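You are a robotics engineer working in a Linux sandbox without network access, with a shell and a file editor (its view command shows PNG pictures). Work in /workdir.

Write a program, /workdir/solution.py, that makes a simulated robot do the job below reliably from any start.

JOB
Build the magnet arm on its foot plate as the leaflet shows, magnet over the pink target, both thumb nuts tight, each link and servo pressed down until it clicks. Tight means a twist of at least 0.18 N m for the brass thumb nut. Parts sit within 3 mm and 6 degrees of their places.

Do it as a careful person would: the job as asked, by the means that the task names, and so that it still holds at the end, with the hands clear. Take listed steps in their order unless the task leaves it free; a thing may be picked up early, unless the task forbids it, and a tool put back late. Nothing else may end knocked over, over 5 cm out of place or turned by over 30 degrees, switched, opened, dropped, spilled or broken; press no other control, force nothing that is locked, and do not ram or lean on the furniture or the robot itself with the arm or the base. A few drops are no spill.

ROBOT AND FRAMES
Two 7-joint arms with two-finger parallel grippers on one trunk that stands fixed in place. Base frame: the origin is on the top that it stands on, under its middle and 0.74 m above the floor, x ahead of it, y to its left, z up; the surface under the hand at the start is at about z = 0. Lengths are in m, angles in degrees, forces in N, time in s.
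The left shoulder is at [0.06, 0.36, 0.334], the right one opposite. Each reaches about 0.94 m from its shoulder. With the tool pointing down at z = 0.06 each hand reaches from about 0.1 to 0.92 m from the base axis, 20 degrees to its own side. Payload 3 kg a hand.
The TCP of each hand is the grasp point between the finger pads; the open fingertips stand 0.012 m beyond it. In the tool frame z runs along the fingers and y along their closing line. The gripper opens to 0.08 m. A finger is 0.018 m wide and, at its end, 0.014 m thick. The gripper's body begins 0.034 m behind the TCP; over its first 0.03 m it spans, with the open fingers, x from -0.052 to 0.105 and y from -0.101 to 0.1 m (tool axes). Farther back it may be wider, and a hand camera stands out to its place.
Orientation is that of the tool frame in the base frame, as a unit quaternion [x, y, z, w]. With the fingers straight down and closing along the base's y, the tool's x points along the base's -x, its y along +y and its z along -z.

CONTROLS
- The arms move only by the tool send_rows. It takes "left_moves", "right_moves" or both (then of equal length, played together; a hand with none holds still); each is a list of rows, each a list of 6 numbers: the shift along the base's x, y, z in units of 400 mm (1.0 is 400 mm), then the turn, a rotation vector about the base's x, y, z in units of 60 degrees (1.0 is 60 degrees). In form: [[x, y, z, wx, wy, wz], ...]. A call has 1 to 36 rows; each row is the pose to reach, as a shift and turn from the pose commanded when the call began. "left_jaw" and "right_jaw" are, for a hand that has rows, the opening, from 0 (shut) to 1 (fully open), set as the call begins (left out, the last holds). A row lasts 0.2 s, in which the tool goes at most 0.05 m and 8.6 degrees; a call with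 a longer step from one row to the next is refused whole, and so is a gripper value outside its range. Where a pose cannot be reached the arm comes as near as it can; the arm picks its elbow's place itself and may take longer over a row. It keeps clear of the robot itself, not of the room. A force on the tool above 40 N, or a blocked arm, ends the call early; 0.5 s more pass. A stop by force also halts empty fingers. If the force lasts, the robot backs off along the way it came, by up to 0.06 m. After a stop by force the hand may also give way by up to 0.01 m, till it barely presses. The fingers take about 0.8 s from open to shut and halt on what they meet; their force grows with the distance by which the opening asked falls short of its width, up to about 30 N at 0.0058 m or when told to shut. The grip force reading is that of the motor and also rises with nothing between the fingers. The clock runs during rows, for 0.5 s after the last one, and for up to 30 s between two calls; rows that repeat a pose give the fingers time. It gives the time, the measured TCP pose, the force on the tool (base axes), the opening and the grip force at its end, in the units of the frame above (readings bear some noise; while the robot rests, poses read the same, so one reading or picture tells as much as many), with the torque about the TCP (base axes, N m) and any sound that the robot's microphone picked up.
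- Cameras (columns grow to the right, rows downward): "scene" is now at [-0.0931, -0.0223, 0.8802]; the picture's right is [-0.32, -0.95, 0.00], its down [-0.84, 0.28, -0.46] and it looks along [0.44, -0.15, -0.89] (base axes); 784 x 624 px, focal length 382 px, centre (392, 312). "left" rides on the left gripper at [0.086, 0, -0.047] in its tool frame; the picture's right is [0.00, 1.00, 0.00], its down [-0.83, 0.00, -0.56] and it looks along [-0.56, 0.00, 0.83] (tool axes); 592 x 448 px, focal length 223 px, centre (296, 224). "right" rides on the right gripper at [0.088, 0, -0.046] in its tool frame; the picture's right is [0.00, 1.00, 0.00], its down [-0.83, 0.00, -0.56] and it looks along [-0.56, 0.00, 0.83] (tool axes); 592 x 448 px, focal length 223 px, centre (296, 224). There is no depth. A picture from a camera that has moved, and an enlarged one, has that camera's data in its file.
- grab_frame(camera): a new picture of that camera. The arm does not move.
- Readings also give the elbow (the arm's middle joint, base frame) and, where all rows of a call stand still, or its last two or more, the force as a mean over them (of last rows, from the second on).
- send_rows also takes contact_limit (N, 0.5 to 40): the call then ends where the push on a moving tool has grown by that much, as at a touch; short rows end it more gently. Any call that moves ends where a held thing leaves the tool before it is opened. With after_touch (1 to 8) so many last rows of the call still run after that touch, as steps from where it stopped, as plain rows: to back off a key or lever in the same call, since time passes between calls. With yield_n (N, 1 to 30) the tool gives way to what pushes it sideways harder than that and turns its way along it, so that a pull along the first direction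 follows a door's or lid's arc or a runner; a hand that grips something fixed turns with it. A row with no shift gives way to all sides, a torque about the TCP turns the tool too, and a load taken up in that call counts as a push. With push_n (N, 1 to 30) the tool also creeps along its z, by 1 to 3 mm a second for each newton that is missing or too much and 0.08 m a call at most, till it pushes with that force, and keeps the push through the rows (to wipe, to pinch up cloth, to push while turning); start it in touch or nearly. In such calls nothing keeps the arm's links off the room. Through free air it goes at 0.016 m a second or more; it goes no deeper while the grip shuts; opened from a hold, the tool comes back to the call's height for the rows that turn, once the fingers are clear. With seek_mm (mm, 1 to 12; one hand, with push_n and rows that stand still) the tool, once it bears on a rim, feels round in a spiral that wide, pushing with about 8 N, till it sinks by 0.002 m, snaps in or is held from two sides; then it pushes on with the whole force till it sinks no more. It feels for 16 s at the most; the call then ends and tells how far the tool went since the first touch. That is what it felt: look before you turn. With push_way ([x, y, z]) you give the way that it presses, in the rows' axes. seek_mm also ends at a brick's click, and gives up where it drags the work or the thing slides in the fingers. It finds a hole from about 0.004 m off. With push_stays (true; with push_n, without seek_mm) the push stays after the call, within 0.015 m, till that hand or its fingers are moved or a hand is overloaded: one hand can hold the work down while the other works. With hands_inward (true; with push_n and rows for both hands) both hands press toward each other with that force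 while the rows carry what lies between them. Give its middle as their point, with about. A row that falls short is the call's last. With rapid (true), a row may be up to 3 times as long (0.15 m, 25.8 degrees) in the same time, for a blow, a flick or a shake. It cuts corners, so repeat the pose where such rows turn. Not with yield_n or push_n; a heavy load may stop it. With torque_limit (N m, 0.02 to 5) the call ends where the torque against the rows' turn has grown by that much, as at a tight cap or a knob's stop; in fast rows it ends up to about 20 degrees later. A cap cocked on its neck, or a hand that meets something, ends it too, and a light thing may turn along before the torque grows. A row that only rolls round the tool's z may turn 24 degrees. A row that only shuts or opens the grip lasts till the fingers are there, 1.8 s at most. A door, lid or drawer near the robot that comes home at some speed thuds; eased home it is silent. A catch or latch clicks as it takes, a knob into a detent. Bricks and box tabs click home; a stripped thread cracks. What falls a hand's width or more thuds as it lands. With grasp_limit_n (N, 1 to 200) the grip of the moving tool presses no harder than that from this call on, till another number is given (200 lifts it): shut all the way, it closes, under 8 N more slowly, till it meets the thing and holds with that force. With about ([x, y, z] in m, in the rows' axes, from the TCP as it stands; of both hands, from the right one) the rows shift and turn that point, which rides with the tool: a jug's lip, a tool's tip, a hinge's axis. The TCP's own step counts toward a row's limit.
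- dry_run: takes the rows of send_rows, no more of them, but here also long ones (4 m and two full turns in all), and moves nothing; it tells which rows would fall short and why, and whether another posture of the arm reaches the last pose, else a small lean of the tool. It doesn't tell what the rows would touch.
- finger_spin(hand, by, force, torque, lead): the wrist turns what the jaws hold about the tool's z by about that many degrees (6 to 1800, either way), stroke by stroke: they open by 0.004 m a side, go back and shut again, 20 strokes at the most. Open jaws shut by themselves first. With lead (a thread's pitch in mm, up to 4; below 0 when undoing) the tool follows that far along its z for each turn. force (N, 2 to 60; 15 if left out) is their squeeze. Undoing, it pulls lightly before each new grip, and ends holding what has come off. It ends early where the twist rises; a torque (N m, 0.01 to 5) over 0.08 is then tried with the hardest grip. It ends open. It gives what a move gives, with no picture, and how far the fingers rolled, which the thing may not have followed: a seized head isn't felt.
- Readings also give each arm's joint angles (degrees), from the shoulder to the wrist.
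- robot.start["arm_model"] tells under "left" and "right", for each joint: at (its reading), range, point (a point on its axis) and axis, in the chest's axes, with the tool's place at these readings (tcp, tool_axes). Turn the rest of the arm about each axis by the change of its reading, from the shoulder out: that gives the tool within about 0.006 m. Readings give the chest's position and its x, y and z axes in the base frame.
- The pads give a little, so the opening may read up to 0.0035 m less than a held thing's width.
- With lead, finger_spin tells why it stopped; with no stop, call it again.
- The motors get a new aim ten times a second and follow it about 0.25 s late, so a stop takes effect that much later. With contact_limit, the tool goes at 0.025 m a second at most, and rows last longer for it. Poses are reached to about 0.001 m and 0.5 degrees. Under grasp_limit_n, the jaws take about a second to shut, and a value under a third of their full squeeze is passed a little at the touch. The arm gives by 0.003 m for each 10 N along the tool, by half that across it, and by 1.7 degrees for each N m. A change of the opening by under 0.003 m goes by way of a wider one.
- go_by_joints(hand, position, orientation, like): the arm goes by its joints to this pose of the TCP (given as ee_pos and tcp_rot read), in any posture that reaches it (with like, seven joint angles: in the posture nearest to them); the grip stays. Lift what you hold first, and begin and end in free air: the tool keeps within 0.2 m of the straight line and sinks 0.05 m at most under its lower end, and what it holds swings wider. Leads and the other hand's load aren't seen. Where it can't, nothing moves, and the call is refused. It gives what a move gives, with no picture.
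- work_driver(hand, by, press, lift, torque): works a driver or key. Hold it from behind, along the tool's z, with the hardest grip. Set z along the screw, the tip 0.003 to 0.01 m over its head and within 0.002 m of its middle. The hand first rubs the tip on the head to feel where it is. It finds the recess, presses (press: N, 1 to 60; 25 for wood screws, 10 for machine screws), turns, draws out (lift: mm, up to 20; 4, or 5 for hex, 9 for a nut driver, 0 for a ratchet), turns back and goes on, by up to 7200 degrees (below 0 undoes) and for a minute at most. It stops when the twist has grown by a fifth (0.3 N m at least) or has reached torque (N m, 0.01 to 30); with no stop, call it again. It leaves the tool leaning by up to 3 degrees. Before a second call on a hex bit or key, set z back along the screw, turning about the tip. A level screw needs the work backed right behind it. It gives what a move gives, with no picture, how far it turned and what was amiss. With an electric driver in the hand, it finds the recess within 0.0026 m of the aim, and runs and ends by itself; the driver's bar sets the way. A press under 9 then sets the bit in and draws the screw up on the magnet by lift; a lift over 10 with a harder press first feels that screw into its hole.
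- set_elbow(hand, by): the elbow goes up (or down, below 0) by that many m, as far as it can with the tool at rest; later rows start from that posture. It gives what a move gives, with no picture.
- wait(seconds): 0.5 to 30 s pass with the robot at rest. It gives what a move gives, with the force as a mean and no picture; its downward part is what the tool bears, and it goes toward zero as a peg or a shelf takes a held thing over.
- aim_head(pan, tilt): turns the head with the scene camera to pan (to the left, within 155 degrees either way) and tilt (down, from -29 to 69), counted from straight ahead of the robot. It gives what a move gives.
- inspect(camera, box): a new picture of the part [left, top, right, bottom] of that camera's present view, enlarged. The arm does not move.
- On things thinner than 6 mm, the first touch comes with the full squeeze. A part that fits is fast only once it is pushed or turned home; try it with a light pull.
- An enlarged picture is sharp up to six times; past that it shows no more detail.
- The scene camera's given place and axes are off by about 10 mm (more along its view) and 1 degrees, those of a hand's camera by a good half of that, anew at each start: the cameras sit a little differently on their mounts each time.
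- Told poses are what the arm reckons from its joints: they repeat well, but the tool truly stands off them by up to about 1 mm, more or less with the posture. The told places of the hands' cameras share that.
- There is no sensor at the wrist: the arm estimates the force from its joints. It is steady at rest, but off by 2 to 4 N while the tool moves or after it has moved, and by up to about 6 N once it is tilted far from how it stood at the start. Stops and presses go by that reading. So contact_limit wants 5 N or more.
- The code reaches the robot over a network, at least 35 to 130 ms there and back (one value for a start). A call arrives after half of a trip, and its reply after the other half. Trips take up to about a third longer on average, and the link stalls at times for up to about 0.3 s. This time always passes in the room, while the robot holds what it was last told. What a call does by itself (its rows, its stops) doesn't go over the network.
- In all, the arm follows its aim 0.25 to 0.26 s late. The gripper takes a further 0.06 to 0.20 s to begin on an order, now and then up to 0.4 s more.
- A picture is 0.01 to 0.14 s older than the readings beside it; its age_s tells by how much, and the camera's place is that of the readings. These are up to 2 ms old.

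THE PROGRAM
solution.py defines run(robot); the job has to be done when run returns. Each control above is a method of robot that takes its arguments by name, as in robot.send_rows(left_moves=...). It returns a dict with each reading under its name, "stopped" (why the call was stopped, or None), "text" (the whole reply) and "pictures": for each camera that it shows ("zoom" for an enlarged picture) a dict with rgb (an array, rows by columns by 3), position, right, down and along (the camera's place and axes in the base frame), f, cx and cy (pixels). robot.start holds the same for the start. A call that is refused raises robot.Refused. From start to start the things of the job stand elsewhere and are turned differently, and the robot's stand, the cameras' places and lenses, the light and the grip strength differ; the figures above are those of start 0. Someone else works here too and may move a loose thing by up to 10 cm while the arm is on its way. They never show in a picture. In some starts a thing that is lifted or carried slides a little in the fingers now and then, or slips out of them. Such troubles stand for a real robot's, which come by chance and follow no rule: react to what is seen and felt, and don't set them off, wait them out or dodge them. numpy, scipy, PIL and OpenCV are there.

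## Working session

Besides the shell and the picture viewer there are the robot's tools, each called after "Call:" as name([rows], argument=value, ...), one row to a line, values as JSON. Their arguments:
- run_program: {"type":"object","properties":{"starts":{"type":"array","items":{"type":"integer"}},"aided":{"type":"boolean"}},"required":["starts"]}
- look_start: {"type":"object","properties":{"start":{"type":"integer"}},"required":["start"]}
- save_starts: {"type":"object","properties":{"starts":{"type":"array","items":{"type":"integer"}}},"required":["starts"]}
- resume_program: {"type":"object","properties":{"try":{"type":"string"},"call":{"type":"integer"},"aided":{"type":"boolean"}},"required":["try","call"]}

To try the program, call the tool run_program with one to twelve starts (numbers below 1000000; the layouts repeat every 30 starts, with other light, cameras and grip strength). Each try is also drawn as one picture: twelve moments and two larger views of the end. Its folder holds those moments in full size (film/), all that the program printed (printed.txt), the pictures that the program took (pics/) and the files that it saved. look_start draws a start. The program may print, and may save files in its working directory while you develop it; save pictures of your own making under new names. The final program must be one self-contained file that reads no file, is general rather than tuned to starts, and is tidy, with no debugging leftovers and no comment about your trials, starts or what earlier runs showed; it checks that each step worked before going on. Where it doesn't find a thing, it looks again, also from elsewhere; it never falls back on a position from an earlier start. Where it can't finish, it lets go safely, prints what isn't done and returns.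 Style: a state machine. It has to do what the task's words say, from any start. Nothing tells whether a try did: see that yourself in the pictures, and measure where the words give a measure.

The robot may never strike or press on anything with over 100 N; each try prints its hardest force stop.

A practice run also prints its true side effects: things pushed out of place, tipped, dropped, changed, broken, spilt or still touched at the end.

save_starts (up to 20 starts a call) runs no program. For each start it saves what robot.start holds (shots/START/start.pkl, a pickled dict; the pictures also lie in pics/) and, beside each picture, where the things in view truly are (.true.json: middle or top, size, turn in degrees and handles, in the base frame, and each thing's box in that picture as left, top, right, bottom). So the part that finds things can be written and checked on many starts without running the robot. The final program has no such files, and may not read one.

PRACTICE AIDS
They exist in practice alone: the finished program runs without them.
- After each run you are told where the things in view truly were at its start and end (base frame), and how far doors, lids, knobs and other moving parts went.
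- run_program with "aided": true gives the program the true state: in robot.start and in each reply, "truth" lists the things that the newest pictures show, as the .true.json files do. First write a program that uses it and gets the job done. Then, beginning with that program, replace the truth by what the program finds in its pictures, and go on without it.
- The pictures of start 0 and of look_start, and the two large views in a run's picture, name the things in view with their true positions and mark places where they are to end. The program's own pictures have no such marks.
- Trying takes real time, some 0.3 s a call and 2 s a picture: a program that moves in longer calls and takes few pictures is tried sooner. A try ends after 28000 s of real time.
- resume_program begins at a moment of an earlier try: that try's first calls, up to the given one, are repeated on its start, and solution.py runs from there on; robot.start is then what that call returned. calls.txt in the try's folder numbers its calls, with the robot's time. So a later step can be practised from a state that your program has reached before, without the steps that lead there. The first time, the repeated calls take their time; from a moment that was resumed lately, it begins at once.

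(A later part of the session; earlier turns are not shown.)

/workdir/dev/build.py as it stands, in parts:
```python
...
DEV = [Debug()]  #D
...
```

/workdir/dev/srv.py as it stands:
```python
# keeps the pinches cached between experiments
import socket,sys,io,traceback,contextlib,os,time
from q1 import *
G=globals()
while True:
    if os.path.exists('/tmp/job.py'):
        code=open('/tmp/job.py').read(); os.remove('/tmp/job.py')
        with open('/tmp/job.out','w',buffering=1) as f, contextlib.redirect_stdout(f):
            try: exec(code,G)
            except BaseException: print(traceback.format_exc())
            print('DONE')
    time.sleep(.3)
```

```bash
cd /workdir; pkill -f srv.py; export OMP_NUM_THREADS=1 OPENBLAS_NUM_THREADS=1; timeout 400 python -B dev/chk.py 037_start198 2>&1 | tail -22; grep -c "DEV\|#D" solution.py
```

```text
  129 s  the left hand seats the base servo from (0.093, -0.025)
  169 s  the right hand seats the brass thumb nut from (0.440, -0.118)
  315 s  the right hand seats the brass thumb nut from (0.446, -0.033)
  461 s  the right hand seats the grey turntable from (0.419, 0.241)
  492 s  heard: snap
  494 s  the right hand seats the shoulder servo from (0.181, 0.274)
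diverged at 328 send_rows differs in right_moves of 537
largest difference 0 cpu 50
0
```

Call:
run_program(starts=[260,261,262,263,264,265,266,267,268,269,270,271])

```text
start 260: the program ran to its end; ended at 1118 s after 787 calls; force stops 0; side effects: none; picture: runs/044_start260/film.png
truly, at the start (base frame, m): base servo middle [0.137, 0.092, 0.024], turned 53.0 degrees; red magnet coil middle [0.251, 0.186, 0.027], turned 147.0 degrees; steel magnet core middle [0.272, -0.354, 0.047], turned 83.0 degrees; brass thumb nut middle [0.187, 0.008, 0.008], turned -7.0 degrees; brass thumb nut middle [0.444, 0.278, 0.008], turned 159.0 degrees; grey turntable middle [0.178, 0.306, 0.011], turned 113.0 degrees; shoulder servo middle [0.404, 0.17, 0.026], turned -172.0 degrees; red link middle [0.439, -0.055, 0.055], turned 98.0 degrees; elbow servo middle [0.356, -0.244, 0.021], turned 40.0 degrees; yellow link middle [0.112, -0.12, 0.018], turned 103.0 degrees; blue magnet bracket middle [0.238, -0.252, 0.006], turned -149.0 degrees; magnet arm leaflet middle [0.583, -0.124, 0.133], turned -88.0 degrees; drilled wood block middle [0.272, -0.354, 0.025], turned -97.0 degrees; gear drive leaflet middle [0.593, 0.45, 0.133], turned -90.0 degrees
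truly, at the end (base frame, m): base servo middle [0.354, 0.031, 0.036], turned -90.0 degrees; red magnet coil middle [0.355, -0.107, 0.227], turned 73.0 degrees; steel magnet core middle [0.355, -0.106, 0.222], turned 30.0 degrees; brass thumb nut middle [0.354, -0.013, 0.057], turned 7.0 degrees; brass thumb nut middle [0.354, 0.073, 0.057], turned -178.0 degrees; grey turntable middle [0.354, 0.031, 0.064], turned 90.0 degrees; shoulder servo middle [0.354, 0.03, 0.088], turned -90.0 degrees; red link middle [0.354, 0.03, 0.143], turned -90.0 degrees; elbow servo middle [0.354, 0.03, 0.207], turned 90.0 degrees; yellow link middle [0.354, -0.011, 0.225], turned -90.0 degrees; blue magnet bracket middle [0.354, -0.088, 0.237], turned -90.0 degrees
   99 s  the right hand seats the base servo from (0.137, 0.094)
  141 s  the left hand seats the brass thumb nut from (0.446, 0.279)
  164 s  trouble in ALIGN: the brass thumb nut slipped out of the left hand
  169 s  the right hand seats the brass thumb nut from (0.443, 0.281)
  331 s  the right hand moves the red link from (0.440, -0.054)
  361 s  the right hand seats the brass thumb nut from (0.188, 0.009)
  508 s  the right hand seats the grey turntable from (0.178, 0.308)
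  545 s  heard: snap
  547 s  the right hand seats the shoulder servo from (0.405, 0.171)
  557 s  trouble in APPROACH: something on the table has been moved
  596 s  the right hand seats the shoulder servo from (0.405, 0.171)
  630 s  heard: snap
  632 s  the right hand seats the red link from (0.360, 0.311)
  665 s  heard: snap
  667 s  the left hand seats the elbow servo from (0.357, -0.244)
  698 s  heard: snap
  701 s  the left hand seats the yellow link from (0.112, -0.120)
  741 s  heard: snap
  744 s  the right hand seats the blue magnet bracket from (0.239, -0.252)
  781 s  heard: snap
  941 s  trouble in SEARCH: the red magnet coil is not to be found
  949 s  the right hand moves the red magnet coil from (0.204, 0.244)
  997 s  the right hand moves the red magnet coil from (0.361, 0.290)
 1032 s  the right hand seats the red magnet coil from (0.384, 0.231)
 1067 s  the left hand seats the steel magnet core from (0.273, -0.354)
 1079 s  the left hand seats the steel magnet core from (0.271, -0.351)
The magnet arm is built.

start 261: the program ran to its end; ended at 837 s after 617 calls; force stops 0; side effects: none; picture: runs/044_start261/film.png
truly, at the start (base frame, m): base servo middle [0.133, 0.198, 0.024], turned -149.0 degrees; red magnet coil middle [0.229, 0.053, 0.027], turned -150.0 degrees; steel magnet core middle [0.348, -0.338, 0.047], turned 125.0 degrees; brass thumb nut middle [0.13, -0.214, 0.008], turned -63.0 degrees; brass thumb nut middle [0.154, 0.056, 0.008], turned 149.0 degrees; grey turntable middle [0.258, 0.204, 0.011], turned -99.0 degrees; shoulder servo middle [0.384, 0.321, 0.026], turned -41.0 degrees; red link middle [0.426, -0.023, 0.055], turned -169.0 degrees; elbow servo middle [0.445, -0.084, 0.021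], turned -80.0 degrees; yellow link middle [0.193, -0.077, 0.018], turned 112.0 degrees; blue magnet bracket middle [0.292, -0.194, 0.006], turned 55.0 degrees; gear drive leaflet middle [0.593, 0.45, 0.133], turned -90.0 degrees; drilled wood block middle [0.348, -0.338, 0.025], turned -55.0 degrees; magnet arm leaflet middle [0.603, -0.022, 0.133], turned -87.0 degrees
truly, at the end (base frame, m): base servo middle [0.354, 0.031, 0.037], turned 90.0 degrees; red magnet coil middle [0.353, -0.106, 0.227], turned -90.0 degrees; steel magnet core middle [0.353, -0.107, 0.222], turned 89.0 degrees; brass thumb nut middle [0.354, -0.013, 0.057], turned 139.0 degrees; brass thumb nut middle [0.354, 0.073, 0.057], turned 19.0 degrees; grey turntable middle [0.354, 0.031, 0.064], turned 90.0 degrees; shoulder servo middle [0.354, 0.031, 0.088], turned -90.0 degrees; red link middle [0.354, 0.03, 0.143], turned 90.0 degrees; elbow servo middle [0.354, 0.03, 0.207], turned 90.0 degrees; yellow link middle [0.354, -0.011, 0.225], turned -90.0 degrees; blue magnet bracket middle [0.354, -0.088, 0.237], turned -90.0 degrees
   99 s  the right hand seats the base servo from (0.133, 0.199)
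  142 s  the right hand moves the red link from (0.426, -0.022)
  175 s  the right hand seats the brass thumb nut from (0.154, 0.057)
  350 s  the left hand moves the brass thumb nut from (0.130, -0.214)
  387 s  the left hand seats the brass thumb nut from (0.421, -0.230)
  539 s  the right hand seats the grey turntable from (0.258, 0.206)
  577 s  heard: snap
  579 s  the right hand seats the shoulder servo from (0.384, 0.323)
  608 s  heard: snap
  610 s  the right hand seats the red link from (0.501, -0.370)
  643 s  heard: snap
  646 s  the right hand seats the elbow servo from (0.446, -0.083)
  674 s  heard: snap
  677 s  the left hand seats the yellow link from (0.193, -0.077)
  714 s  heard: snap
  717 s  the left hand seats the blue magnet bracket from (0.292, -0.194)
  750 s  heard: snap
  752 s  the right hand seats the red magnet coil from (0.229, 0.054)
  792 s  the left hand seats the steel magnet core from (0.348, -0.338)
  802 s  the left hand seats the steel magnet core from (0.347, -0.336)
The magnet arm is built.

start 262: the program ran to its end; ended at 844 s after 555 calls; force stops 0; side effects: none; picture: runs/044_start262/film.png
truly, at the start (base frame, m): base servo middle [0.255, 0.191, 0.024], turned 59.0 degrees; red magnet coil middle [0.082, 0.221, 0.027], turned 68.0 degrees; steel magnet core middle [0.203, -0.341, 0.047], turned 85.0 degrees; brass thumb nut middle [0.221, -0.058, 0.008], turned 90.0 degrees; brass thumb nut middle [0.509, 0.184, 0.008], turned -155.0 degrees; grey turntable middle [0.399, 0.311, 0.011], turned 157.0 degrees; shoulder servo middle [0.391, 0.171, 0.026], turned 10.0 degrees; red link middle [0.113, -0.029, 0.055], turned 157.0 degrees; elbow servo middle [0.226, -0.131, 0.021],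 turned 119.0 degrees; yellow link middle [0.29, -0.229, 0.018], turned 25.0 degrees; blue magnet bracket middle [0.291, -0.432, 0.006], turned -80.0 degrees; magnet arm leaflet middle [0.563, -0.106, 0.133], turned -92.0 degrees; gear drive leaflet middle [0.593, 0.45, 0.133], turned -90.0 degrees; drilled wood block middle [0.203, -0.341, 0.025], turned -95.0 degrees
truly, at the end (base frame, m): base servo middle [0.354, 0.031, 0.036], turned -90.0 degrees; red magnet coil middle [0.355, -0.107, 0.227], turned 135.0 degrees; steel magnet core middle [0.355, -0.107, 0.222], turned 30.0 degrees; brass thumb nut middle [0.354, 0.073, 0.057], turned 98.0 degrees; brass thumb nut middle [0.354, -0.013, 0.057], turned 8.0 degrees; grey turntable middle [0.354, 0.031, 0.064], turned -90.0 degrees; shoulder servo middle [0.354, 0.031, 0.088], turned -90.0 degrees; red link middle [0.354, 0.03, 0.143], turned 90.0 degrees; elbow servo middle [0.354, 0.03, 0.207], turned 90.0 degrees; yellow link middle [0.354, -0.011, 0.225], turned -90.0 degrees; blue magnet bracket middle [0.355, -0.088, 0.237], turned -90.0 degrees
   99 s  the right hand seats the base servo from (0.254, 0.191)
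  145 s  the left hand seats the brass thumb nut from (0.221, -0.058)
  166 s  trouble in APPROACH: the brass thumb nut is not where it was
  171 s  the right hand seats the brass thumb nut from (0.244, 0.021)
  318 s  the left hand seats the brass thumb nut from (0.509, 0.185)
  484 s  the right hand seats the grey turntable from (0.398, 0.312)
  526 s  heard: snap
  529 s  the right hand seats the shoulder servo from (0.391, 0.172)
  560 s  heard: snap
  562 s  the left hand seats the red link from (0.113, -0.029)
  597 s  heard: snap
  600 s  the left hand seats the elbow servo from (0.227, -0.132)
  633 s  heard: snap
  636 s  the left hand seats the yellow link from (0.291, -0.229)
  655 s  trouble in ALIGN: the yellow link slipped out of the left hand
  660 s  the left hand seats the yellow link from (0.306, -0.213)
  706 s  heard: snap
  708 s  the left hand seats the blue magnet bracket from (0.294, -0.434)
  741 s  heard: snap
  744 s  the right hand seats the red magnet coil from (0.081, 0.221)
  800 s  the left hand seats the steel magnet core from (0.205, -0.342)
The magnet arm is built.

start 263: the program ran to its end; ended at 765 s after 534 calls; force stops 0; side effects: none; picture: runs/044_start263/film.png
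truly, at the start (base frame, m): base servo middle [0.322, 0.285, 0.024], turned -2.0 degrees; red magnet coil middle [0.335, 0.358, 0.027], turned -9.0 degrees; steel magnet core middle [0.253, -0.184, 0.047], turned 110.0 degrees; brass thumb nut middle [0.371, 0.233, 0.008], turned -173.0 degrees; brass thumb nut middle [0.139, -0.131, 0.008], turned -61.0 degrees; grey turntable middle [0.132, 0.11, 0.011], turned -69.0 degrees; shoulder servo middle [0.401, 0.158, 0.026], turned 27.0 degrees; red link middle [0.184, -0.275, 0.055], turned -169.0 degrees; elbow servo middle [0.283, -0.383, 0.021], turned 150.0 degrees; yellow link middle [0.361, -0.256, 0.018], turned -51.0 degrees; blue magnet bracket middle [0.402, 0.003, 0.006], turned 11.0 degrees; magnet arm leaflet middle [0.553, 0.062, 0.133], turned -90.0 degrees; drilled wood block middle [0.253, -0.184, 0.025], turned -70.0 degrees; gear drive leaflet middle [0.543, 0.5, 0.133], turned -90.0 degrees
truly, at the end (base frame, m): base servo middle [0.305, 0.081, 0.036], turned 90.0 degrees; red magnet coil middle [0.304, -0.057, 0.227], turned 51.0 degrees; steel magnet core middle [0.305, -0.057, 0.222], turned 150.0 degrees; brass thumb nut middle [0.304, 0.123, 0.057], turned -6.0 degrees; brass thumb nut middle [0.304, 0.037, 0.057], turned 136.0 degrees; grey turntable middle [0.305, 0.081, 0.064], turned -90.0 degrees; shoulder servo middle [0.305, 0.08, 0.088], turned 90.0 degrees; red link middle [0.305, 0.08, 0.143], turned 90.0 degrees; elbow servo middle [0.305, 0.08, 0.207], turned 90.0 degrees; yellow link middle [0.304, 0.039, 0.225], turned -90.0 degrees; blue magnet bracket middle [0.304, -0.038, 0.237], turned -91.0 degrees
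  103 s  the right hand seats the base servo from (0.322, 0.285)
  146 s  the right hand seats the brass thumb nut from (0.371, 0.233)
  287 s  the left hand seats the brass thumb nut from (0.138, -0.132)
  459 s  the right hand seats the grey turntable from (0.131, 0.111)
  494 s  heard: snap
  496 s  the right hand seats the shoulder servo from (0.402, 0.159)
  524 s  heard: snap
  526 s  the left hand seats the red link from (0.183, -0.276)
  567 s  heard: snap
  570 s  the left hand seats the elbow servo from (0.282, -0.385)
  596 s  heard: snap
  600 s  the left hand seats the yellow link from (0.360, -0.257)
  630 s  heard: snap
  633 s  the left hand seats the blue magnet bracket from (0.402, 0.002)
  670 s  heard: snap
  672 s  the right hand seats the red magnet coil from (0.336, 0.359)
  710 s  the left hand seats the steel magnet core from (0.252, -0.184)
  725 s  the left hand seats the steel magnet core from (0.252, -0.184)
The magnet arm is built.

start 264: the program ran to its end; ended at 784 s after 537 calls; force stops 0; side effects: none; picture: runs/044_start264/film.png
truly, at the start (base frame, m): base servo middle [0.23, 0.021, 0.024], turned 166.0 degrees; red magnet coil middle [0.371, 0.233, 0.027], turned -21.0 degrees; steel magnet core middle [0.291, -0.38, 0.047], turned 56.0 degrees; brass thumb nut middle [0.406, -0.178, 0.008], turned -71.0 degrees; brass thumb nut middle [0.137, 0.084, 0.008], turned -66.0 degrees; grey turntable middle [0.254, 0.242, 0.011], turned 152.0 degrees; shoulder servo middle [0.3, 0.345, 0.026], turned 173.0 degrees; red link middle [0.243, -0.275, 0.055], turned -105.0 degrees; elbow servo middle [0.38, -0.404, 0.021], turned -146.0 degrees; yellow link middle [0.161, -0.151, 0.018], turned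 179.0 degrees; blue magnet bracket middle [0.111, -0.063, 0.006], turned 0.0 degrees; magnet arm leaflet middle [0.575, -0.083, 0.133], turned -85.0 degrees; drilled wood block middle [0.291, -0.38, 0.025], turned -124.0 degrees; gear drive leaflet middle [0.593, 0.45, 0.133], turned -90.0 degrees
truly, at the end (base frame, m): base servo middle [0.354, 0.031, 0.036], turned 90.0 degrees; red magnet coil middle [0.355, -0.107, 0.227], turned 39.0 degrees; steel magnet core middle [0.356, -0.107, 0.222], turned -90.0 degrees; brass thumb nut middle [0.354, -0.013, 0.057], turned 120.0 degrees; brass thumb nut middle [0.354, 0.073, 0.057], turned 155.0 degrees; grey turntable middle [0.354, 0.031, 0.064], turned 90.0 degrees; shoulder servo middle [0.354, 0.03, 0.088], turned -90.0 degrees; red link middle [0.354, 0.03, 0.143], turned 90.0 degrees; elbow servo middle [0.354, 0.03, 0.207], turned -90.0 degrees; yellow link middle [0.354, -0.011, 0.225], turned -90.0 degrees; blue magnet bracket middle [0.355, -0.088, 0.237], turned -90.0 degrees
  102 s  the right hand seats the base servo from (0.229, 0.022)
  146 s  the right hand seats the brass thumb nut from (0.136, 0.084)
  291 s  the left hand seats the brass thumb nut from (0.406, -0.178)
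  450 s  the right hand seats the grey turntable from (0.253, 0.243)
  487 s  heard: snap
  490 s  the right hand seats the shoulder servo from (0.300, 0.347)
  528 s  heard: snap
  530 s  the left hand seats the red link from (0.242, -0.275)
  571 s  heard: snap
  574 s  the right hand seats the elbow servo from (0.380, -0.404)
  610 s  heard: snap
  614 s  the left hand seats the yellow link from (0.160, -0.151)
  652 s  heard: snap
  655 s  the left hand seats the blue magnet bracket from (0.110, -0.062)
  690 s  heard: snap
  694 s  the right hand seats the red magnet coil from (0.371, 0.234)
  734 s  the left hand seats the steel magnet core from (0.290, -0.380)
The magnet arm is built.

start 265: the program ran to its end; ended at 847 s after 567 calls; force stops 0; side effects: none; picture: runs/044_start265/film.png
truly, at the start (base frame, m): base servo middle [0.256, 0.133, 0.024], turned -2.0 degrees; red magnet coil middle [0.299, 0.047, 0.027], turned 70.0 degrees; steel magnet core middle [0.314, -0.47, 0.047], turned 56.0 degrees; brass thumb nut middle [0.441, 0.131, 0.008], turned 70.0 degrees; brass thumb nut middle [0.163, 0.222, 0.008], turned -50.0 degrees; grey turntable middle [0.431, -0.232, 0.011], turned -81.0 degrees; shoulder servo middle [0.26, -0.111, 0.026], turned 70.0 degrees; red link middle [0.427, -0.491, 0.055], turned 149.0 degrees; elbow servo middle [0.4, -0.324, 0.021], turned -68.0 degrees; yellow link middle [0.14, 0.027, 0.018], turned 177.0 degrees; blue magnet bracket middle [0.189, -0.248, 0.006], turned -104.0 degrees; magnet arm leaflet middle [0.611, -0.093, 0.133], turned -92.0 degrees; drilled wood block middle [0.314, -0.47, 0.025], turned -124.0 degrees; gear drive leaflet middle [0.593, 0.35, 0.133],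 turned -90.0 degrees
truly, at the end (base frame, m): base servo middle [0.355, -0.07, 0.037], turned -90.0 degrees; red magnet coil middle [0.356, -0.207, 0.227], turned 166.0 degrees; steel magnet core middle [0.357, -0.206, 0.222], turned 89.0 degrees; brass thumb nut middle [0.354, -0.027, 0.057], turned 97.0 degrees; brass thumb nut middle [0.354, -0.113, 0.057], turned -22.0 degrees; grey turntable middle [0.355, -0.07, 0.064], turned -90.0 degrees; shoulder servo middle [0.355, -0.07, 0.088], turned -90.0 degrees; red link middle [0.355, -0.07, 0.143], turned -90.0 degrees; elbow servo middle [0.355, -0.07, 0.207], turned 90.0 degrees; yellow link middle [0.355, -0.111, 0.225], turned -90.0 degrees; blue magnet bracket middle [0.356, -0.188, 0.237], turned -89.0 degrees
   99 s  the right hand seats the base servo from (0.256, 0.134)
  144 s  the right hand seats the brass thumb nut from (0.442, 0.132)
  274 s  the right hand moves the brass thumb nut from (0.163, 0.223)
  310 s  the right hand seats the brass thumb nut from (0.299, 0.170)
  443 s  the left hand seats the grey turntable from (0.432, -0.232)
  463 s  trouble in GRASP: the fingers met something over the grey turntable
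  467 s  the right hand seats the grey turntable from (0.433, -0.231)
  537 s  heard: snap
  540 s  the left hand seats the shoulder servo from (0.260, -0.111)
  584 s  heard: snap
  587 s  the right hand seats the red link from (0.427, -0.492)
  625 s  heard: snap
  628 s  the left hand seats the elbow servo from (0.401, -0.325)
  669 s  heard: snap
  672 s  the right hand seats the yellow link from (0.140, 0.028)
  717 s  heard: snap
  720 s  the left hand seats the blue magnet bracket from (0.189, -0.248)
  759 s  heard: snap
  762 s  the left hand seats the red magnet coil from (0.300, 0.047)
  798 s  the right hand seats the steel magnet core from (0.314, -0.471)
The magnet arm is built.

start 266: the program ran to its end; ended at 803 s after 551 calls; force stops 0; side effects: none; picture: runs/044_start266/film.png
truly, at the start (base frame, m): base servo middle [0.315, 0.191, 0.024], turned -89.0 degrees; red magnet coil middle [0.458, 0.132, 0.027], turned 158.0 degrees; steel magnet core middle [0.19, -0.27, 0.047], turned 66.0 degrees; brass thumb nut middle [0.113, 0.194, 0.008], turned 84.0 degrees; brass thumb nut middle [0.199, 0.193, 0.008], turned 152.0 degrees; grey turntable middle [0.178, 0.017, 0.011], turned -117.0 degrees; shoulder servo middle [0.335, 0.335, 0.026], turned -56.0 degrees; red link middle [0.319, -0.335, 0.055], turned 178.0 degrees; elbow servo middle [0.313, -0.212, 0.021], turned -78.0 degrees; yellow link middle [0.194, -0.127, 0.018], turned 173.0 degrees; blue magnet bracket middle [0.401, -0.189, 0.006], turned -172.0 degrees; magnet arm leaflet middle [0.599, -0.066, 0.133], turned -90.0 degrees; gear drive leaflet middle [0.593, 0.45, 0.133], turned -90.0 degrees; drilled wood block middle [0.19, -0.27, 0.025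], turned -114.0 degrees
truly, at the end (base frame, m): base servo middle [0.354, 0.031, 0.037], turned 90.0 degrees; red magnet coil middle [0.355, -0.107, 0.227], turned -141.0 degrees; steel magnet core middle [0.356, -0.107, 0.222], turned -30.0 degrees; brass thumb nut middle [0.354, -0.013, 0.057], turned 104.0 degrees; brass thumb nut middle [0.354, 0.073, 0.057], turned -178.0 degrees; grey turntable middle [0.354, 0.031, 0.064], turned 91.0 degrees; shoulder servo middle [0.354, 0.031, 0.088], turned -90.0 degrees; red link middle [0.354, 0.031, 0.143], turned 90.0 degrees; elbow servo middle [0.354, 0.03, 0.207], turned -90.0 degrees; yellow link middle [0.354, -0.011, 0.225], turned -90.0 degrees; blue magnet bracket middle [0.355, -0.087, 0.237], turned -90.0 degrees
  104 s  the right hand seats the base servo from (0.316, 0.192)
  150 s  the right hand seats the brass thumb nut from (0.199, 0.194)
  287 s  the right hand moves the brass thumb nut from (0.113, 0.195)
  324 s  the right hand seats the brass thumb nut from (0.360, 0.210)
  479 s  the right hand seats the grey turntable from (0.177, 0.018)
  518 s  heard: snap
  521 s  the right hand seats the shoulder servo from (0.335, 0.336)
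  549 s  heard: snap
  552 s  the left hand seats the red link from (0.319, -0.336)
  594 s  heard: snap
  597 s  the left hand seats the elbow servo from (0.313, -0.213)
  628 s  heard: snap
  631 s  the left hand seats the yellow link from (0.193, -0.127)
  667 s  heard: snap
  670 s  the right hand seats the blue magnet bracket from (0.402, -0.190)
  706 s  heard: snap
  709 s  the left hand seats the red magnet coil from (0.459, 0.133)
  753 s  the left hand seats the steel magnet core from (0.189, -0.270)
  759 s  the left hand seats the steel magnet core from (0.192, -0.269)
The magnet arm is built.

start 267: the program ran to its end; ended at 834 s after 567 calls; force stops 0; side effects: none; picture: runs/044_start267/film.png
truly, at the start (base frame, m): base servo middle [0.239, 0.315, 0.024], turned 26.0 degrees; red magnet coil middle [0.442, 0.039, 0.027], turned -43.0 degrees; steel magnet core middle [0.338, -0.375, 0.047], turned 101.0 degrees; brass thumb nut middle [0.323, -0.208, 0.008], turned 88.0 degrees; brass thumb nut middle [0.4, 0.284, 0.008], turned -24.0 degrees; grey turntable middle [0.028, 0.106, 0.011], turned 116.0 degrees; shoulder servo middle [0.247, 0.194, 0.026], turned -117.0 degrees; red link middle [0.252, -0.289, 0.055], turned -17.0 degrees; elbow servo middle [0.371, -0.306, 0.021], turned 89.0 degrees; yellow link middle [0.176, 0.051, 0.018], turned -29.0 degrees; blue magnet bracket middle [0.183, -0.13, 0.006], turned 31.0 degrees; magnet arm leaflet middle [0.594, -0.016, 0.133], turned -95.0 degrees; gear drive leaflet middle [0.593, 0.45, 0.133], turned -90.0 degrees; drilled wood block middle [0.338, -0.375, 0.025], turned -79.0 degrees
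truly, at the end (base frame, m): base servo middle [0.354, 0.031, 0.036], turned 90.0 degrees; red magnet coil middle [0.354, -0.108, 0.227], turned -103.0 degrees; steel magnet core middle [0.354, -0.108, 0.222], turned -28.0 degrees; brass thumb nut middle [0.354, -0.013, 0.057], turned 135.0 degrees; brass thumb nut middle [0.354, 0.073, 0.057], turned -9.0 degrees; grey turntable middle [0.354, 0.031, 0.064], turned 90.0 degrees; shoulder servo middle [0.354, 0.031, 0.088], turned -90.0 degrees; red link middle [0.354, 0.03, 0.143], turned 90.0 degrees; elbow servo middle [0.354, 0.03, 0.207], turned 90.0 degrees; yellow link middle [0.354, -0.011, 0.225], turned -90.0 degrees; blue magnet bracket middle [0.354, -0.088, 0.237], turned -90.0 degrees
  100 s  the right hand seats the base servo from (0.238, 0.317)
  145 s  the right hand seats the brass thumb nut from (0.400, 0.286)
  307 s  the left hand seats the brass thumb nut from (0.323, -0.208)
  448 s  the right hand tugs the grey turntable from (0.026, 0.106)
  518 s  the right hand seats the grey turntable from (0.096, 0.146)
  566 s  heard: snap
  569 s  the right hand seats the shoulder servo from (0.246, 0.195)
  596 s  heard: snap
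  599 s  the left hand seats the red link from (0.251, -0.289)
  637 s  heard: snap
  640 s  the left hand seats the elbow servo from (0.371, -0.307)
  668 s  heard: snap
  671 s  the right hand seats the yellow link from (0.175, 0.052)
  707 s  heard: snap
  710 s  the left hand seats the blue magnet bracket from (0.182, -0.130)
  751 s  heard: snap
  754 s  the left hand seats the red magnet coil from (0.443, 0.040)
  793 s  the left hand seats the steel magnet core from (0.337, -0.375)
The magnet arm is built.

start 268: the program ran to its end; ended at 864 s after 584 calls; force stops 0; side effects: none; picture: runs/044_start268/film.png
truly, at the start (base frame, m): base servo middle [0.313, 0.131, 0.024], turned -123.0 degrees; red magnet coil middle [0.21, 0.18, 0.027], turned 94.0 degrees; steel magnet core middle [0.253, -0.253, 0.047], turned 64.0 degrees; brass thumb nut middle [0.445, 0.352, 0.008], turned 91.0 degrees; brass thumb nut middle [0.463, 0.15, 0.008], turned 15.0 degrees; grey turntable middle [0.296, 0.235, 0.011], turned 175.0 degrees; shoulder servo middle [0.183, 0.129, 0.026], turned 168.0 degrees; red link middle [0.162, 0.002, 0.055], turned -10.0 degrees; elbow servo middle [0.179, -0.249, 0.021], turned 26.0 degrees; yellow link middle [0.354, -0.288, 0.018], turned 124.0 degrees; blue magnet bracket middle [0.211, -0.16, 0.006], turned -9.0 degrees; magnet arm leaflet middle [0.617, -0.046, 0.133], turned -91.0 degrees; gear drive leaflet middle [0.593, 0.45, 0.133], turned -90.0 degrees; drilled wood block middle [0.253, -0.253, 0.025], turned -116.0 degrees
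truly, at the end (base frame, m): base servo middle [0.355, 0.031, 0.037], turned 90.0 degrees; red magnet coil middle [0.355, -0.106, 0.227], turned 154.0 degrees; steel magnet core middle [0.355, -0.106, 0.222], turned -150.0 degrees; brass thumb nut middle [0.354, -0.013, 0.057], turned -55.0 degrees; brass thumb nut middle [0.354, 0.073, 0.057], turned -139.0 degrees; grey turntable middle [0.355, 0.031, 0.064], turned 90.0 degrees; shoulder servo middle [0.355, 0.03, 0.088], turned -90.0 degrees; red link middle [0.355, 0.03, 0.143], turned -90.0 degrees; elbow servo middle [0.355, 0.03, 0.207], turned 90.0 degrees; yellow link middle [0.355, -0.011, 0.225], turned -90.0 degrees; blue magnet bracket middle [0.355, -0.088, 0.237], turned -90.0 degrees
   98 s  the right hand seats the base servo from (0.312, 0.131)
  140 s  the left hand seats the brass thumb nut from (0.462, 0.151)
  316 s  the left hand seats the brass thumb nut from (0.443, 0.353)
  334 s  trouble in GRASP: the brass thumb nut slipped out of the left hand
  338 s  the left hand seats the brass thumb nut from (0.444, 0.350)
  502 s  the right hand seats the grey turntable from (0.295, 0.235)
  541 s  heard: snap
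  544 s  the right hand seats the shoulder servo from (0.182, 0.129)
  571 s  heard: snap
  573 s  the left hand seats the red link from (0.161, 0.002)
  611 s  heard: snap
  614 s  the left hand tugs the elbow servo from (0.179, -0.250)
  657 s  the left hand seats the elbow servo from (0.161, -0.230)
  695 s  heard: snap
  698 s  the left hand seats the yellow link from (0.354, -0.289)
  730 s  heard: snap
  732 s  the left hand seats the blue magnet bracket from (0.210, -0.161)
  767 s  heard: snap
  769 s  the right hand seats the red magnet coil from (0.209, 0.181)
  815 s  the left hand seats the steel magnet core from (0.253, -0.254)
The magnet arm is built.

start 269: the program ran to its end; ended at 534 s after 250 calls; force stops 0; side effects: none; picture: runs/044_start269/film.png
truly, at the start (base frame, m): base servo middle [0.246, 0.024, 0.024], turned -110.0 degrees; red magnet coil middle [0.254, 0.141, 0.027], turned 170.0 degrees; steel magnet core middle [0.26, -0.356, 0.047], turned 115.0 degrees; brass thumb nut middle [0.08, -0.024, 0.008], turned 156.0 degrees; brass thumb nut middle [0.279, -0.186, 0.008], turned -43.0 degrees; grey turntable middle [0.134, 0.24, 0.011], turned 94.0 degrees; shoulder servo middle [0.289, 0.218, 0.026], turned 71.0 degrees; red link middle [0.222, -0.264, 0.055], turned -96.0 degrees; elbow servo middle [0.298, -0.281, 0.021], turned 0.0 degrees; yellow link middle [0.151, -0.097, 0.018], turned -2.0 degrees; blue magnet bracket middle [0.439, -0.241, 0.006], turned 27.0 degrees; magnet arm leaflet middle [0.605, 0.008, 0.133], turned -89.0 degrees; drilled wood block middle [0.26, -0.356, 0.025], turned -65.0 degrees
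truly, at the end (base frame, m): base servo middle [0.354, 0.031, 0.037], turned 90.0 degrees; red magnet coil middle [0.254, 0.141, 0.027], turned 170.0 degrees; steel magnet core middle [0.26, -0.356, 0.047], turned 115.0 degrees; brass thumb nut middle [0.068, -0.033, 0.008], turned 97.0 degrees; brass thumb nut middle [0.354, 0.073, 0.057], turned -2.0 degrees; grey turntable middle [0.134, 0.24, 0.011], turned 94.0 degrees; shoulder servo middle [0.289, 0.218, 0.026], turned 71.0 degrees; red link middle [0.222, -0.264, 0.055], turned -96.0 degrees; elbow servo middle [0.298, -0.281, 0.021], turned 0.0 degrees; yellow link middle [0.151, -0.097, 0.018], turned -2.0 degrees; blue magnet bracket middle [0.439, -0.241, 0.006], turned 27.0 degrees
  105 s  the right hand seats the base servo from (0.247, 0.024)
  146 s  the left hand seats the brass thumb nut from (0.279, -0.186)
  313 s  the right hand tugs the brass thumb nut from (0.081, -0.023)
  339 s  trouble in APPROACH: the right hand cannot get to the brass thumb nut this way
  344 s  the left hand tugs the brass thumb nut from (0.081, -0.024)
  399 s  trouble in CHOOSE: no hand can bring the brass thumb nut to its seat
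  436 s  trouble in CHOOSE: no hand can bring the brass thumb nut to its seat
  460 s  trouble in CHOOSE: no hand can bring the brass thumb nut to its seat
  484 s  trouble in CHOOSE: no hand can bring the brass thumb nut to its seat
  508 s  trouble in CHOOSE: no hand can bring the brass thumb nut to its seat
Stopped because no hand can bring the brass thumb nut to its seat. Not done: brass thumb nut, grey turntable, shoulder servo, red link, elbow servo, yellow link, blue magnet bracket, red magnet coil, steel magnet core.

start 270: the program ran to its end; ended at 1074 s after 591 calls; force stops 0; side effects: none; picture: runs/044_start270/film.png
truly, at the start (base frame, m): base servo middle [0.303, -0.005, 0.024], turned -155.0 degrees; red magnet coil middle [0.402, 0.169, 0.027], turned -78.0 degrees; steel magnet core middle [0.319, -0.598, 0.047], turned 117.0 degrees; brass thumb nut middle [0.458, -0.259, 0.008], turned -107.0 degrees; brass thumb nut middle [0.2, 0.061, 0.008], turned -145.0 degrees; grey turntable middle [0.439, -0.006, 0.011], turned -75.0 degrees; shoulder servo middle [0.2, -0.079, 0.026], turned 124.0 degrees; red link middle [0.429, -0.339, 0.055], turned -128.0 degrees; yellow link middle [0.238, -0.32, 0.018], turned -70.0 degrees; blue magnet bracket middle [0.355, -0.458, 0.006], turned -76.0 degrees; magnet arm leaflet middle [0.596, -0.276, 0.133], turned -89.0 degrees; drilled wood block middle [0.319, -0.598, 0.025], turned -63.0 degrees; gear drive leaflet middle [0.593, 0.25, 0.133], turned -90.0 degrees
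truly, at the end (base frame, m): base servo middle [0.354, -0.17, 0.037], turned -90.0 degrees; red magnet coil middle [0.402, 0.169, 0.027], turned -78.0 degrees; steel magnet core middle [0.319, -0.598, 0.047], turned 117.0 degrees; brass thumb nut middle [0.354, -0.213, 0.057], turned 132.0 degrees; brass thumb nut middle [0.354, -0.127, 0.057], turned -121.0 degrees; grey turntable middle [0.354, -0.17, 0.064], turned -90.0 degrees; shoulder servo middle [0.354, -0.17, 0.088], turned -90.0 degrees; red link middle [0.354, -0.17, 0.143], turned 90.0 degrees; elbow servo middle [0.354, -0.17, 0.207], turned -90.0 degrees; yellow link middle [0.276, 0.036, 0.013], turned -117.0 degrees; blue magnet bracket middle [0.355, -0.458, 0.006], turned -76.0 degrees
  102 s  the left hand seats the base servo from (0.303, -0.005)
  152 s  the right hand seats the brass thumb nut from (0.200, 0.061)
  293 s  the right hand moves the red link from (0.428, -0.340)
  327 s  the left hand seats the brass thumb nut from (0.458, -0.259)
  478 s  the left hand seats the grey turntable from (0.439, -0.006)
  511 s  heard: snap
  514 s  the left hand seats the shoulder servo from (0.200, -0.079)
  548 s  heard: snap
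  551 s  the right hand seats the red link from (0.461, -0.591)
  592 s  heard: snap
  596 s  the right hand seats the elbow servo from (0.201, -0.521)
  644 s  heard: snap
  647 s  the right hand moves the yellow link from (0.237, -0.320)
  671 s  heard: thud
  671 s  trouble in ALIGN: the yellow link slipped out of the right hand
  676 s  the left hand moves the yellow link from (0.350, -0.218)
  706 s  trouble in APPROACH: something on the table has been moved
  711 s  the left hand tugs the yellow link from (0.270, -0.293)
  754 s  trouble in APPROACH: there is no room to grasp the yellow link
  761 s  the left hand tugs the yellow link from (0.270, -0.291)
  823 s  the left hand moves the yellow link from (0.165, -0.134)
  865 s  the left hand seats the yellow link from (0.281, 0.028)
  893 s  trouble in ALIGN: the yellow link is not to be made out in the hand
  896 s  trouble in ALIGN: the elbow servo is not to be made out
  905 s  trouble in INSERT: the left hand did not get through: 
  922 s  trouble in SET_DOWN: the yellow link is not where it was
  927 s  the left hand moves the yellow link from (0.221, -0.014)
  969 s  heard: thud
  969 s  trouble in ALIGN: the yellow link slipped out of the left hand
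  974 s  the right hand moves the yellow link from (0.284, 0.031)
  994 s  trouble in CHOOSE: no hand can bring the yellow link to its seat
 1037 s  trouble in CHOOSE: no hand can bring the yellow link to its seat
Stopped because no hand can bring the yellow link to its seat. Not done: yellow link, blue magnet bracket, red magnet coil, steel magnet core.

start 271: the program ran to its end; ended at 919 s after 629 calls; force stops 0; side effects: none; picture: runs/044_start271/film.png
truly, at the start (base frame, m): base servo middle [0.326, 0.236, 0.024], turned -16.0 degrees; red magnet coil middle [0.303, 0.356, 0.027], turned -148.0 degrees; steel magnet core middle [0.391, -0.334, 0.047], turned 110.0 degrees; brass thumb nut middle [0.202, -0.093, 0.008], turned 5.0 degrees; brass thumb nut middle [0.368, -0.236, 0.008], turned -162.0 degrees; grey turntable middle [0.233, 0.043, 0.011], turned 137.0 degrees; shoulder servo middle [0.136, 0.219, 0.026], turned -124.0 degrees; red link middle [0.185, -0.035, 0.055], turned -157.0 degrees; elbow servo middle [0.451, 0.031, 0.021], turned 93.0 degrees; yellow link middle [0.255, -0.205, 0.018], turned -101.0 degrees; blue magnet bracket middle [0.163, -0.239, 0.006], turned 103.0 degrees; magnet arm leaflet middle [0.598, -0.045, 0.133], turned -88.0 degrees; drilled wood block middle [0.391, -0.334, 0.025], turned -70.0 degrees; gear drive leaflet middle [0.593, 0.45, 0.133], turned -90.0 degrees
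truly, at the end (base frame, m): base servo middle [0.354, 0.031, 0.037], turned 90.0 degrees; red magnet coil middle [0.355, -0.107, 0.227], turned -58.0 degrees; steel magnet core middle [0.355, -0.107, 0.222], turned -90.0 degrees; brass thumb nut middle [0.354, -0.013, 0.057], turned 31.0 degrees; brass thumb nut middle [0.354, 0.073, 0.057], turned -170.0 degrees; grey turntable middle [0.354, 0.031, 0.064], turned 90.0 degrees; shoulder servo middle [0.354, 0.031, 0.088], turned -90.0 degrees; red link middle [0.354, 0.03, 0.143], turned -90.0 degrees; elbow servo middle [0.354, 0.03, 0.207], turned -90.0 degrees; yellow link middle [0.354, -0.011, 0.225], turned -90.0 degrees; blue magnet bracket middle [0.354, -0.087, 0.237], turned -90.0 degrees
  105 s  the right hand moves the elbow servo from (0.452, 0.032)
  138 s  the right hand seats the base servo from (0.324, 0.237)
  180 s  the left hand seats the brass thumb nut from (0.370, -0.236)
  332 s  the left hand moves the brass thumb nut from (0.202, -0.094)
  365 s  the right hand seats the brass thumb nut from (0.339, 0.230)
  512 s  the right hand seats the grey turntable from (0.232, 0.043)
  540 s  heard: snap
  543 s  the right hand seats the shoulder servo from (0.135, 0.219)
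  572 s  heard: snap
  576 s  the left hand seats the red link from (0.184, -0.035)
  613 s  heard: snap
  616 s  the right hand seats the elbow servo from (0.240, 0.151)
  653 s  heard: snap
  656 s  the left hand seats the yellow link from (0.255, -0.206)
  691 s  heard: snap
  694 s  the left hand seats the blue magnet bracket from (0.163, -0.240)
  716 s  heard: thud
  716 s  trouble in ALIGN: the blue magnet bracket slipped out of the left hand
  721 s  the right hand moves the blue magnet bracket from (0.351, -0.156)
  791 s  the right hand seats the blue magnet bracket from (0.360, 0.231)
  824 s  heard: snap
  827 s  the right hand seats the red magnet coil from (0.302, 0.358)
  864 s  the left hand seats the steel magnet core from (0.393, -0.335)
  875 s  the left hand seats the steel magnet core from (0.390, -0.334)
  878 s  the left hand seats the steel magnet core from (0.390, -0.333)
The magnet arm is built.
```

```bash
cd /workdir; ls runs | tail -15; cat runs/044_start269/printed.txt | tail -40; echo ------; cat runs/044_start270/printed.txt | tail -50
```

```text
040_start245
041_start245
043_start245
044_start260
044_start261
044_start262
044_start263
044_start264
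044_start265
044_start266
044_start267
044_start268
044_start269
044_start270
044_start271
  105 s  the right hand seats the base servo from (0.247, 0.024)
  146 s  the left hand seats the brass thumb nut from (0.279, -0.186)
  313 s  the right hand tugs the brass thumb nut from (0.081, -0.023)
  339 s  trouble in APPROACH: the right hand cannot get to the brass thumb nut this way
  344 s  the left hand tugs the brass thumb nut from (0.081, -0.024)
  399 s  trouble in CHOOSE: no hand can bring the brass thumb nut to its seat
  436 s  trouble in CHOOSE: no hand can bring the brass thumb nut to its seat
  460 s  trouble in CHOOSE: no hand can bring the brass thumb nut to its seat
  484 s  trouble in CHOOSE: no hand can bring the brass thumb nut to its seat
  508 s  trouble in CHOOSE: no hand can bring the brass thumb nut to its seat
Stopped because no hand can bring the brass thumb nut to its seat. Not done: brass thumb nut, grey turntable, shoulder servo, red link, elbow servo, yellow link, blue magnet bracket, red magnet coil, steel magnet core.
------
  102 s  the left hand seats the base servo from (0.303, -0.005)
  152 s  the right hand seats the brass thumb nut from (0.200, 0.061)
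  293 s  the right hand moves the red link from (0.428, -0.340)
  327 s  the left hand seats the brass thumb nut from (0.458, -0.259)
  478 s  the left hand seats the grey turntable from (0.439, -0.006)
  511 s  heard: snap
  514 s  the left hand seats the shoulder servo from (0.200, -0.079)
  548 s  heard: snap
  551 s  the right hand seats the red link from (0.461, -0.591)
  592 s  heard: snap
  596 s  the right hand seats the elbow servo from (0.201, -0.521)
  644 s  heard: snap
  647 s  the right hand moves the yellow link from (0.237, -0.320)
  671 s  heard: thud
  671 s  trouble in ALIGN: the yellow link slipped out of the right hand
  676 s  the left hand moves the yellow link from (0.350, -0.218)
  706 s  trouble in APPROACH: something on the table has been moved
  711 s  the left hand tugs the yellow link from (0.270, -0.293)
  754 s  trouble in APPROACH: there is no room to grasp the yellow link
  761 s  the left hand tugs the yellow link from (0.270, -0.291)
  823 s  the left hand moves the yellow link from (0.165, -0.134)
  865 s  the left hand seats the yellow link from (0.281, 0.028)
  893 s  trouble in ALIGN: the yellow link is not to be made out in the hand
  896 s  trouble in ALIGN: the elbow servo is not to be made out
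  905 s  trouble in INSERT: the left hand did not get through: 
  922 s  trouble in SET_DOWN: the yellow link is not where it was
  927 s  the left hand moves the yellow link from (0.221, -0.014)
  969 s  heard: thud
  969 s  trouble in ALIGN: the yellow link slipped out of the left hand
  974 s  the right hand moves the yellow link from (0.284, 0.031)
  994 s  trouble in CHOOSE: no hand can bring the yellow link to its seat
 1037 s  trouble in CHOOSE: no hand can bring the yellow link to its seat
Stopped because no hand can bring the yellow link to its seat. Not done: yellow link, blue magnet bracket, red magnet coil, steel magnet core.
```

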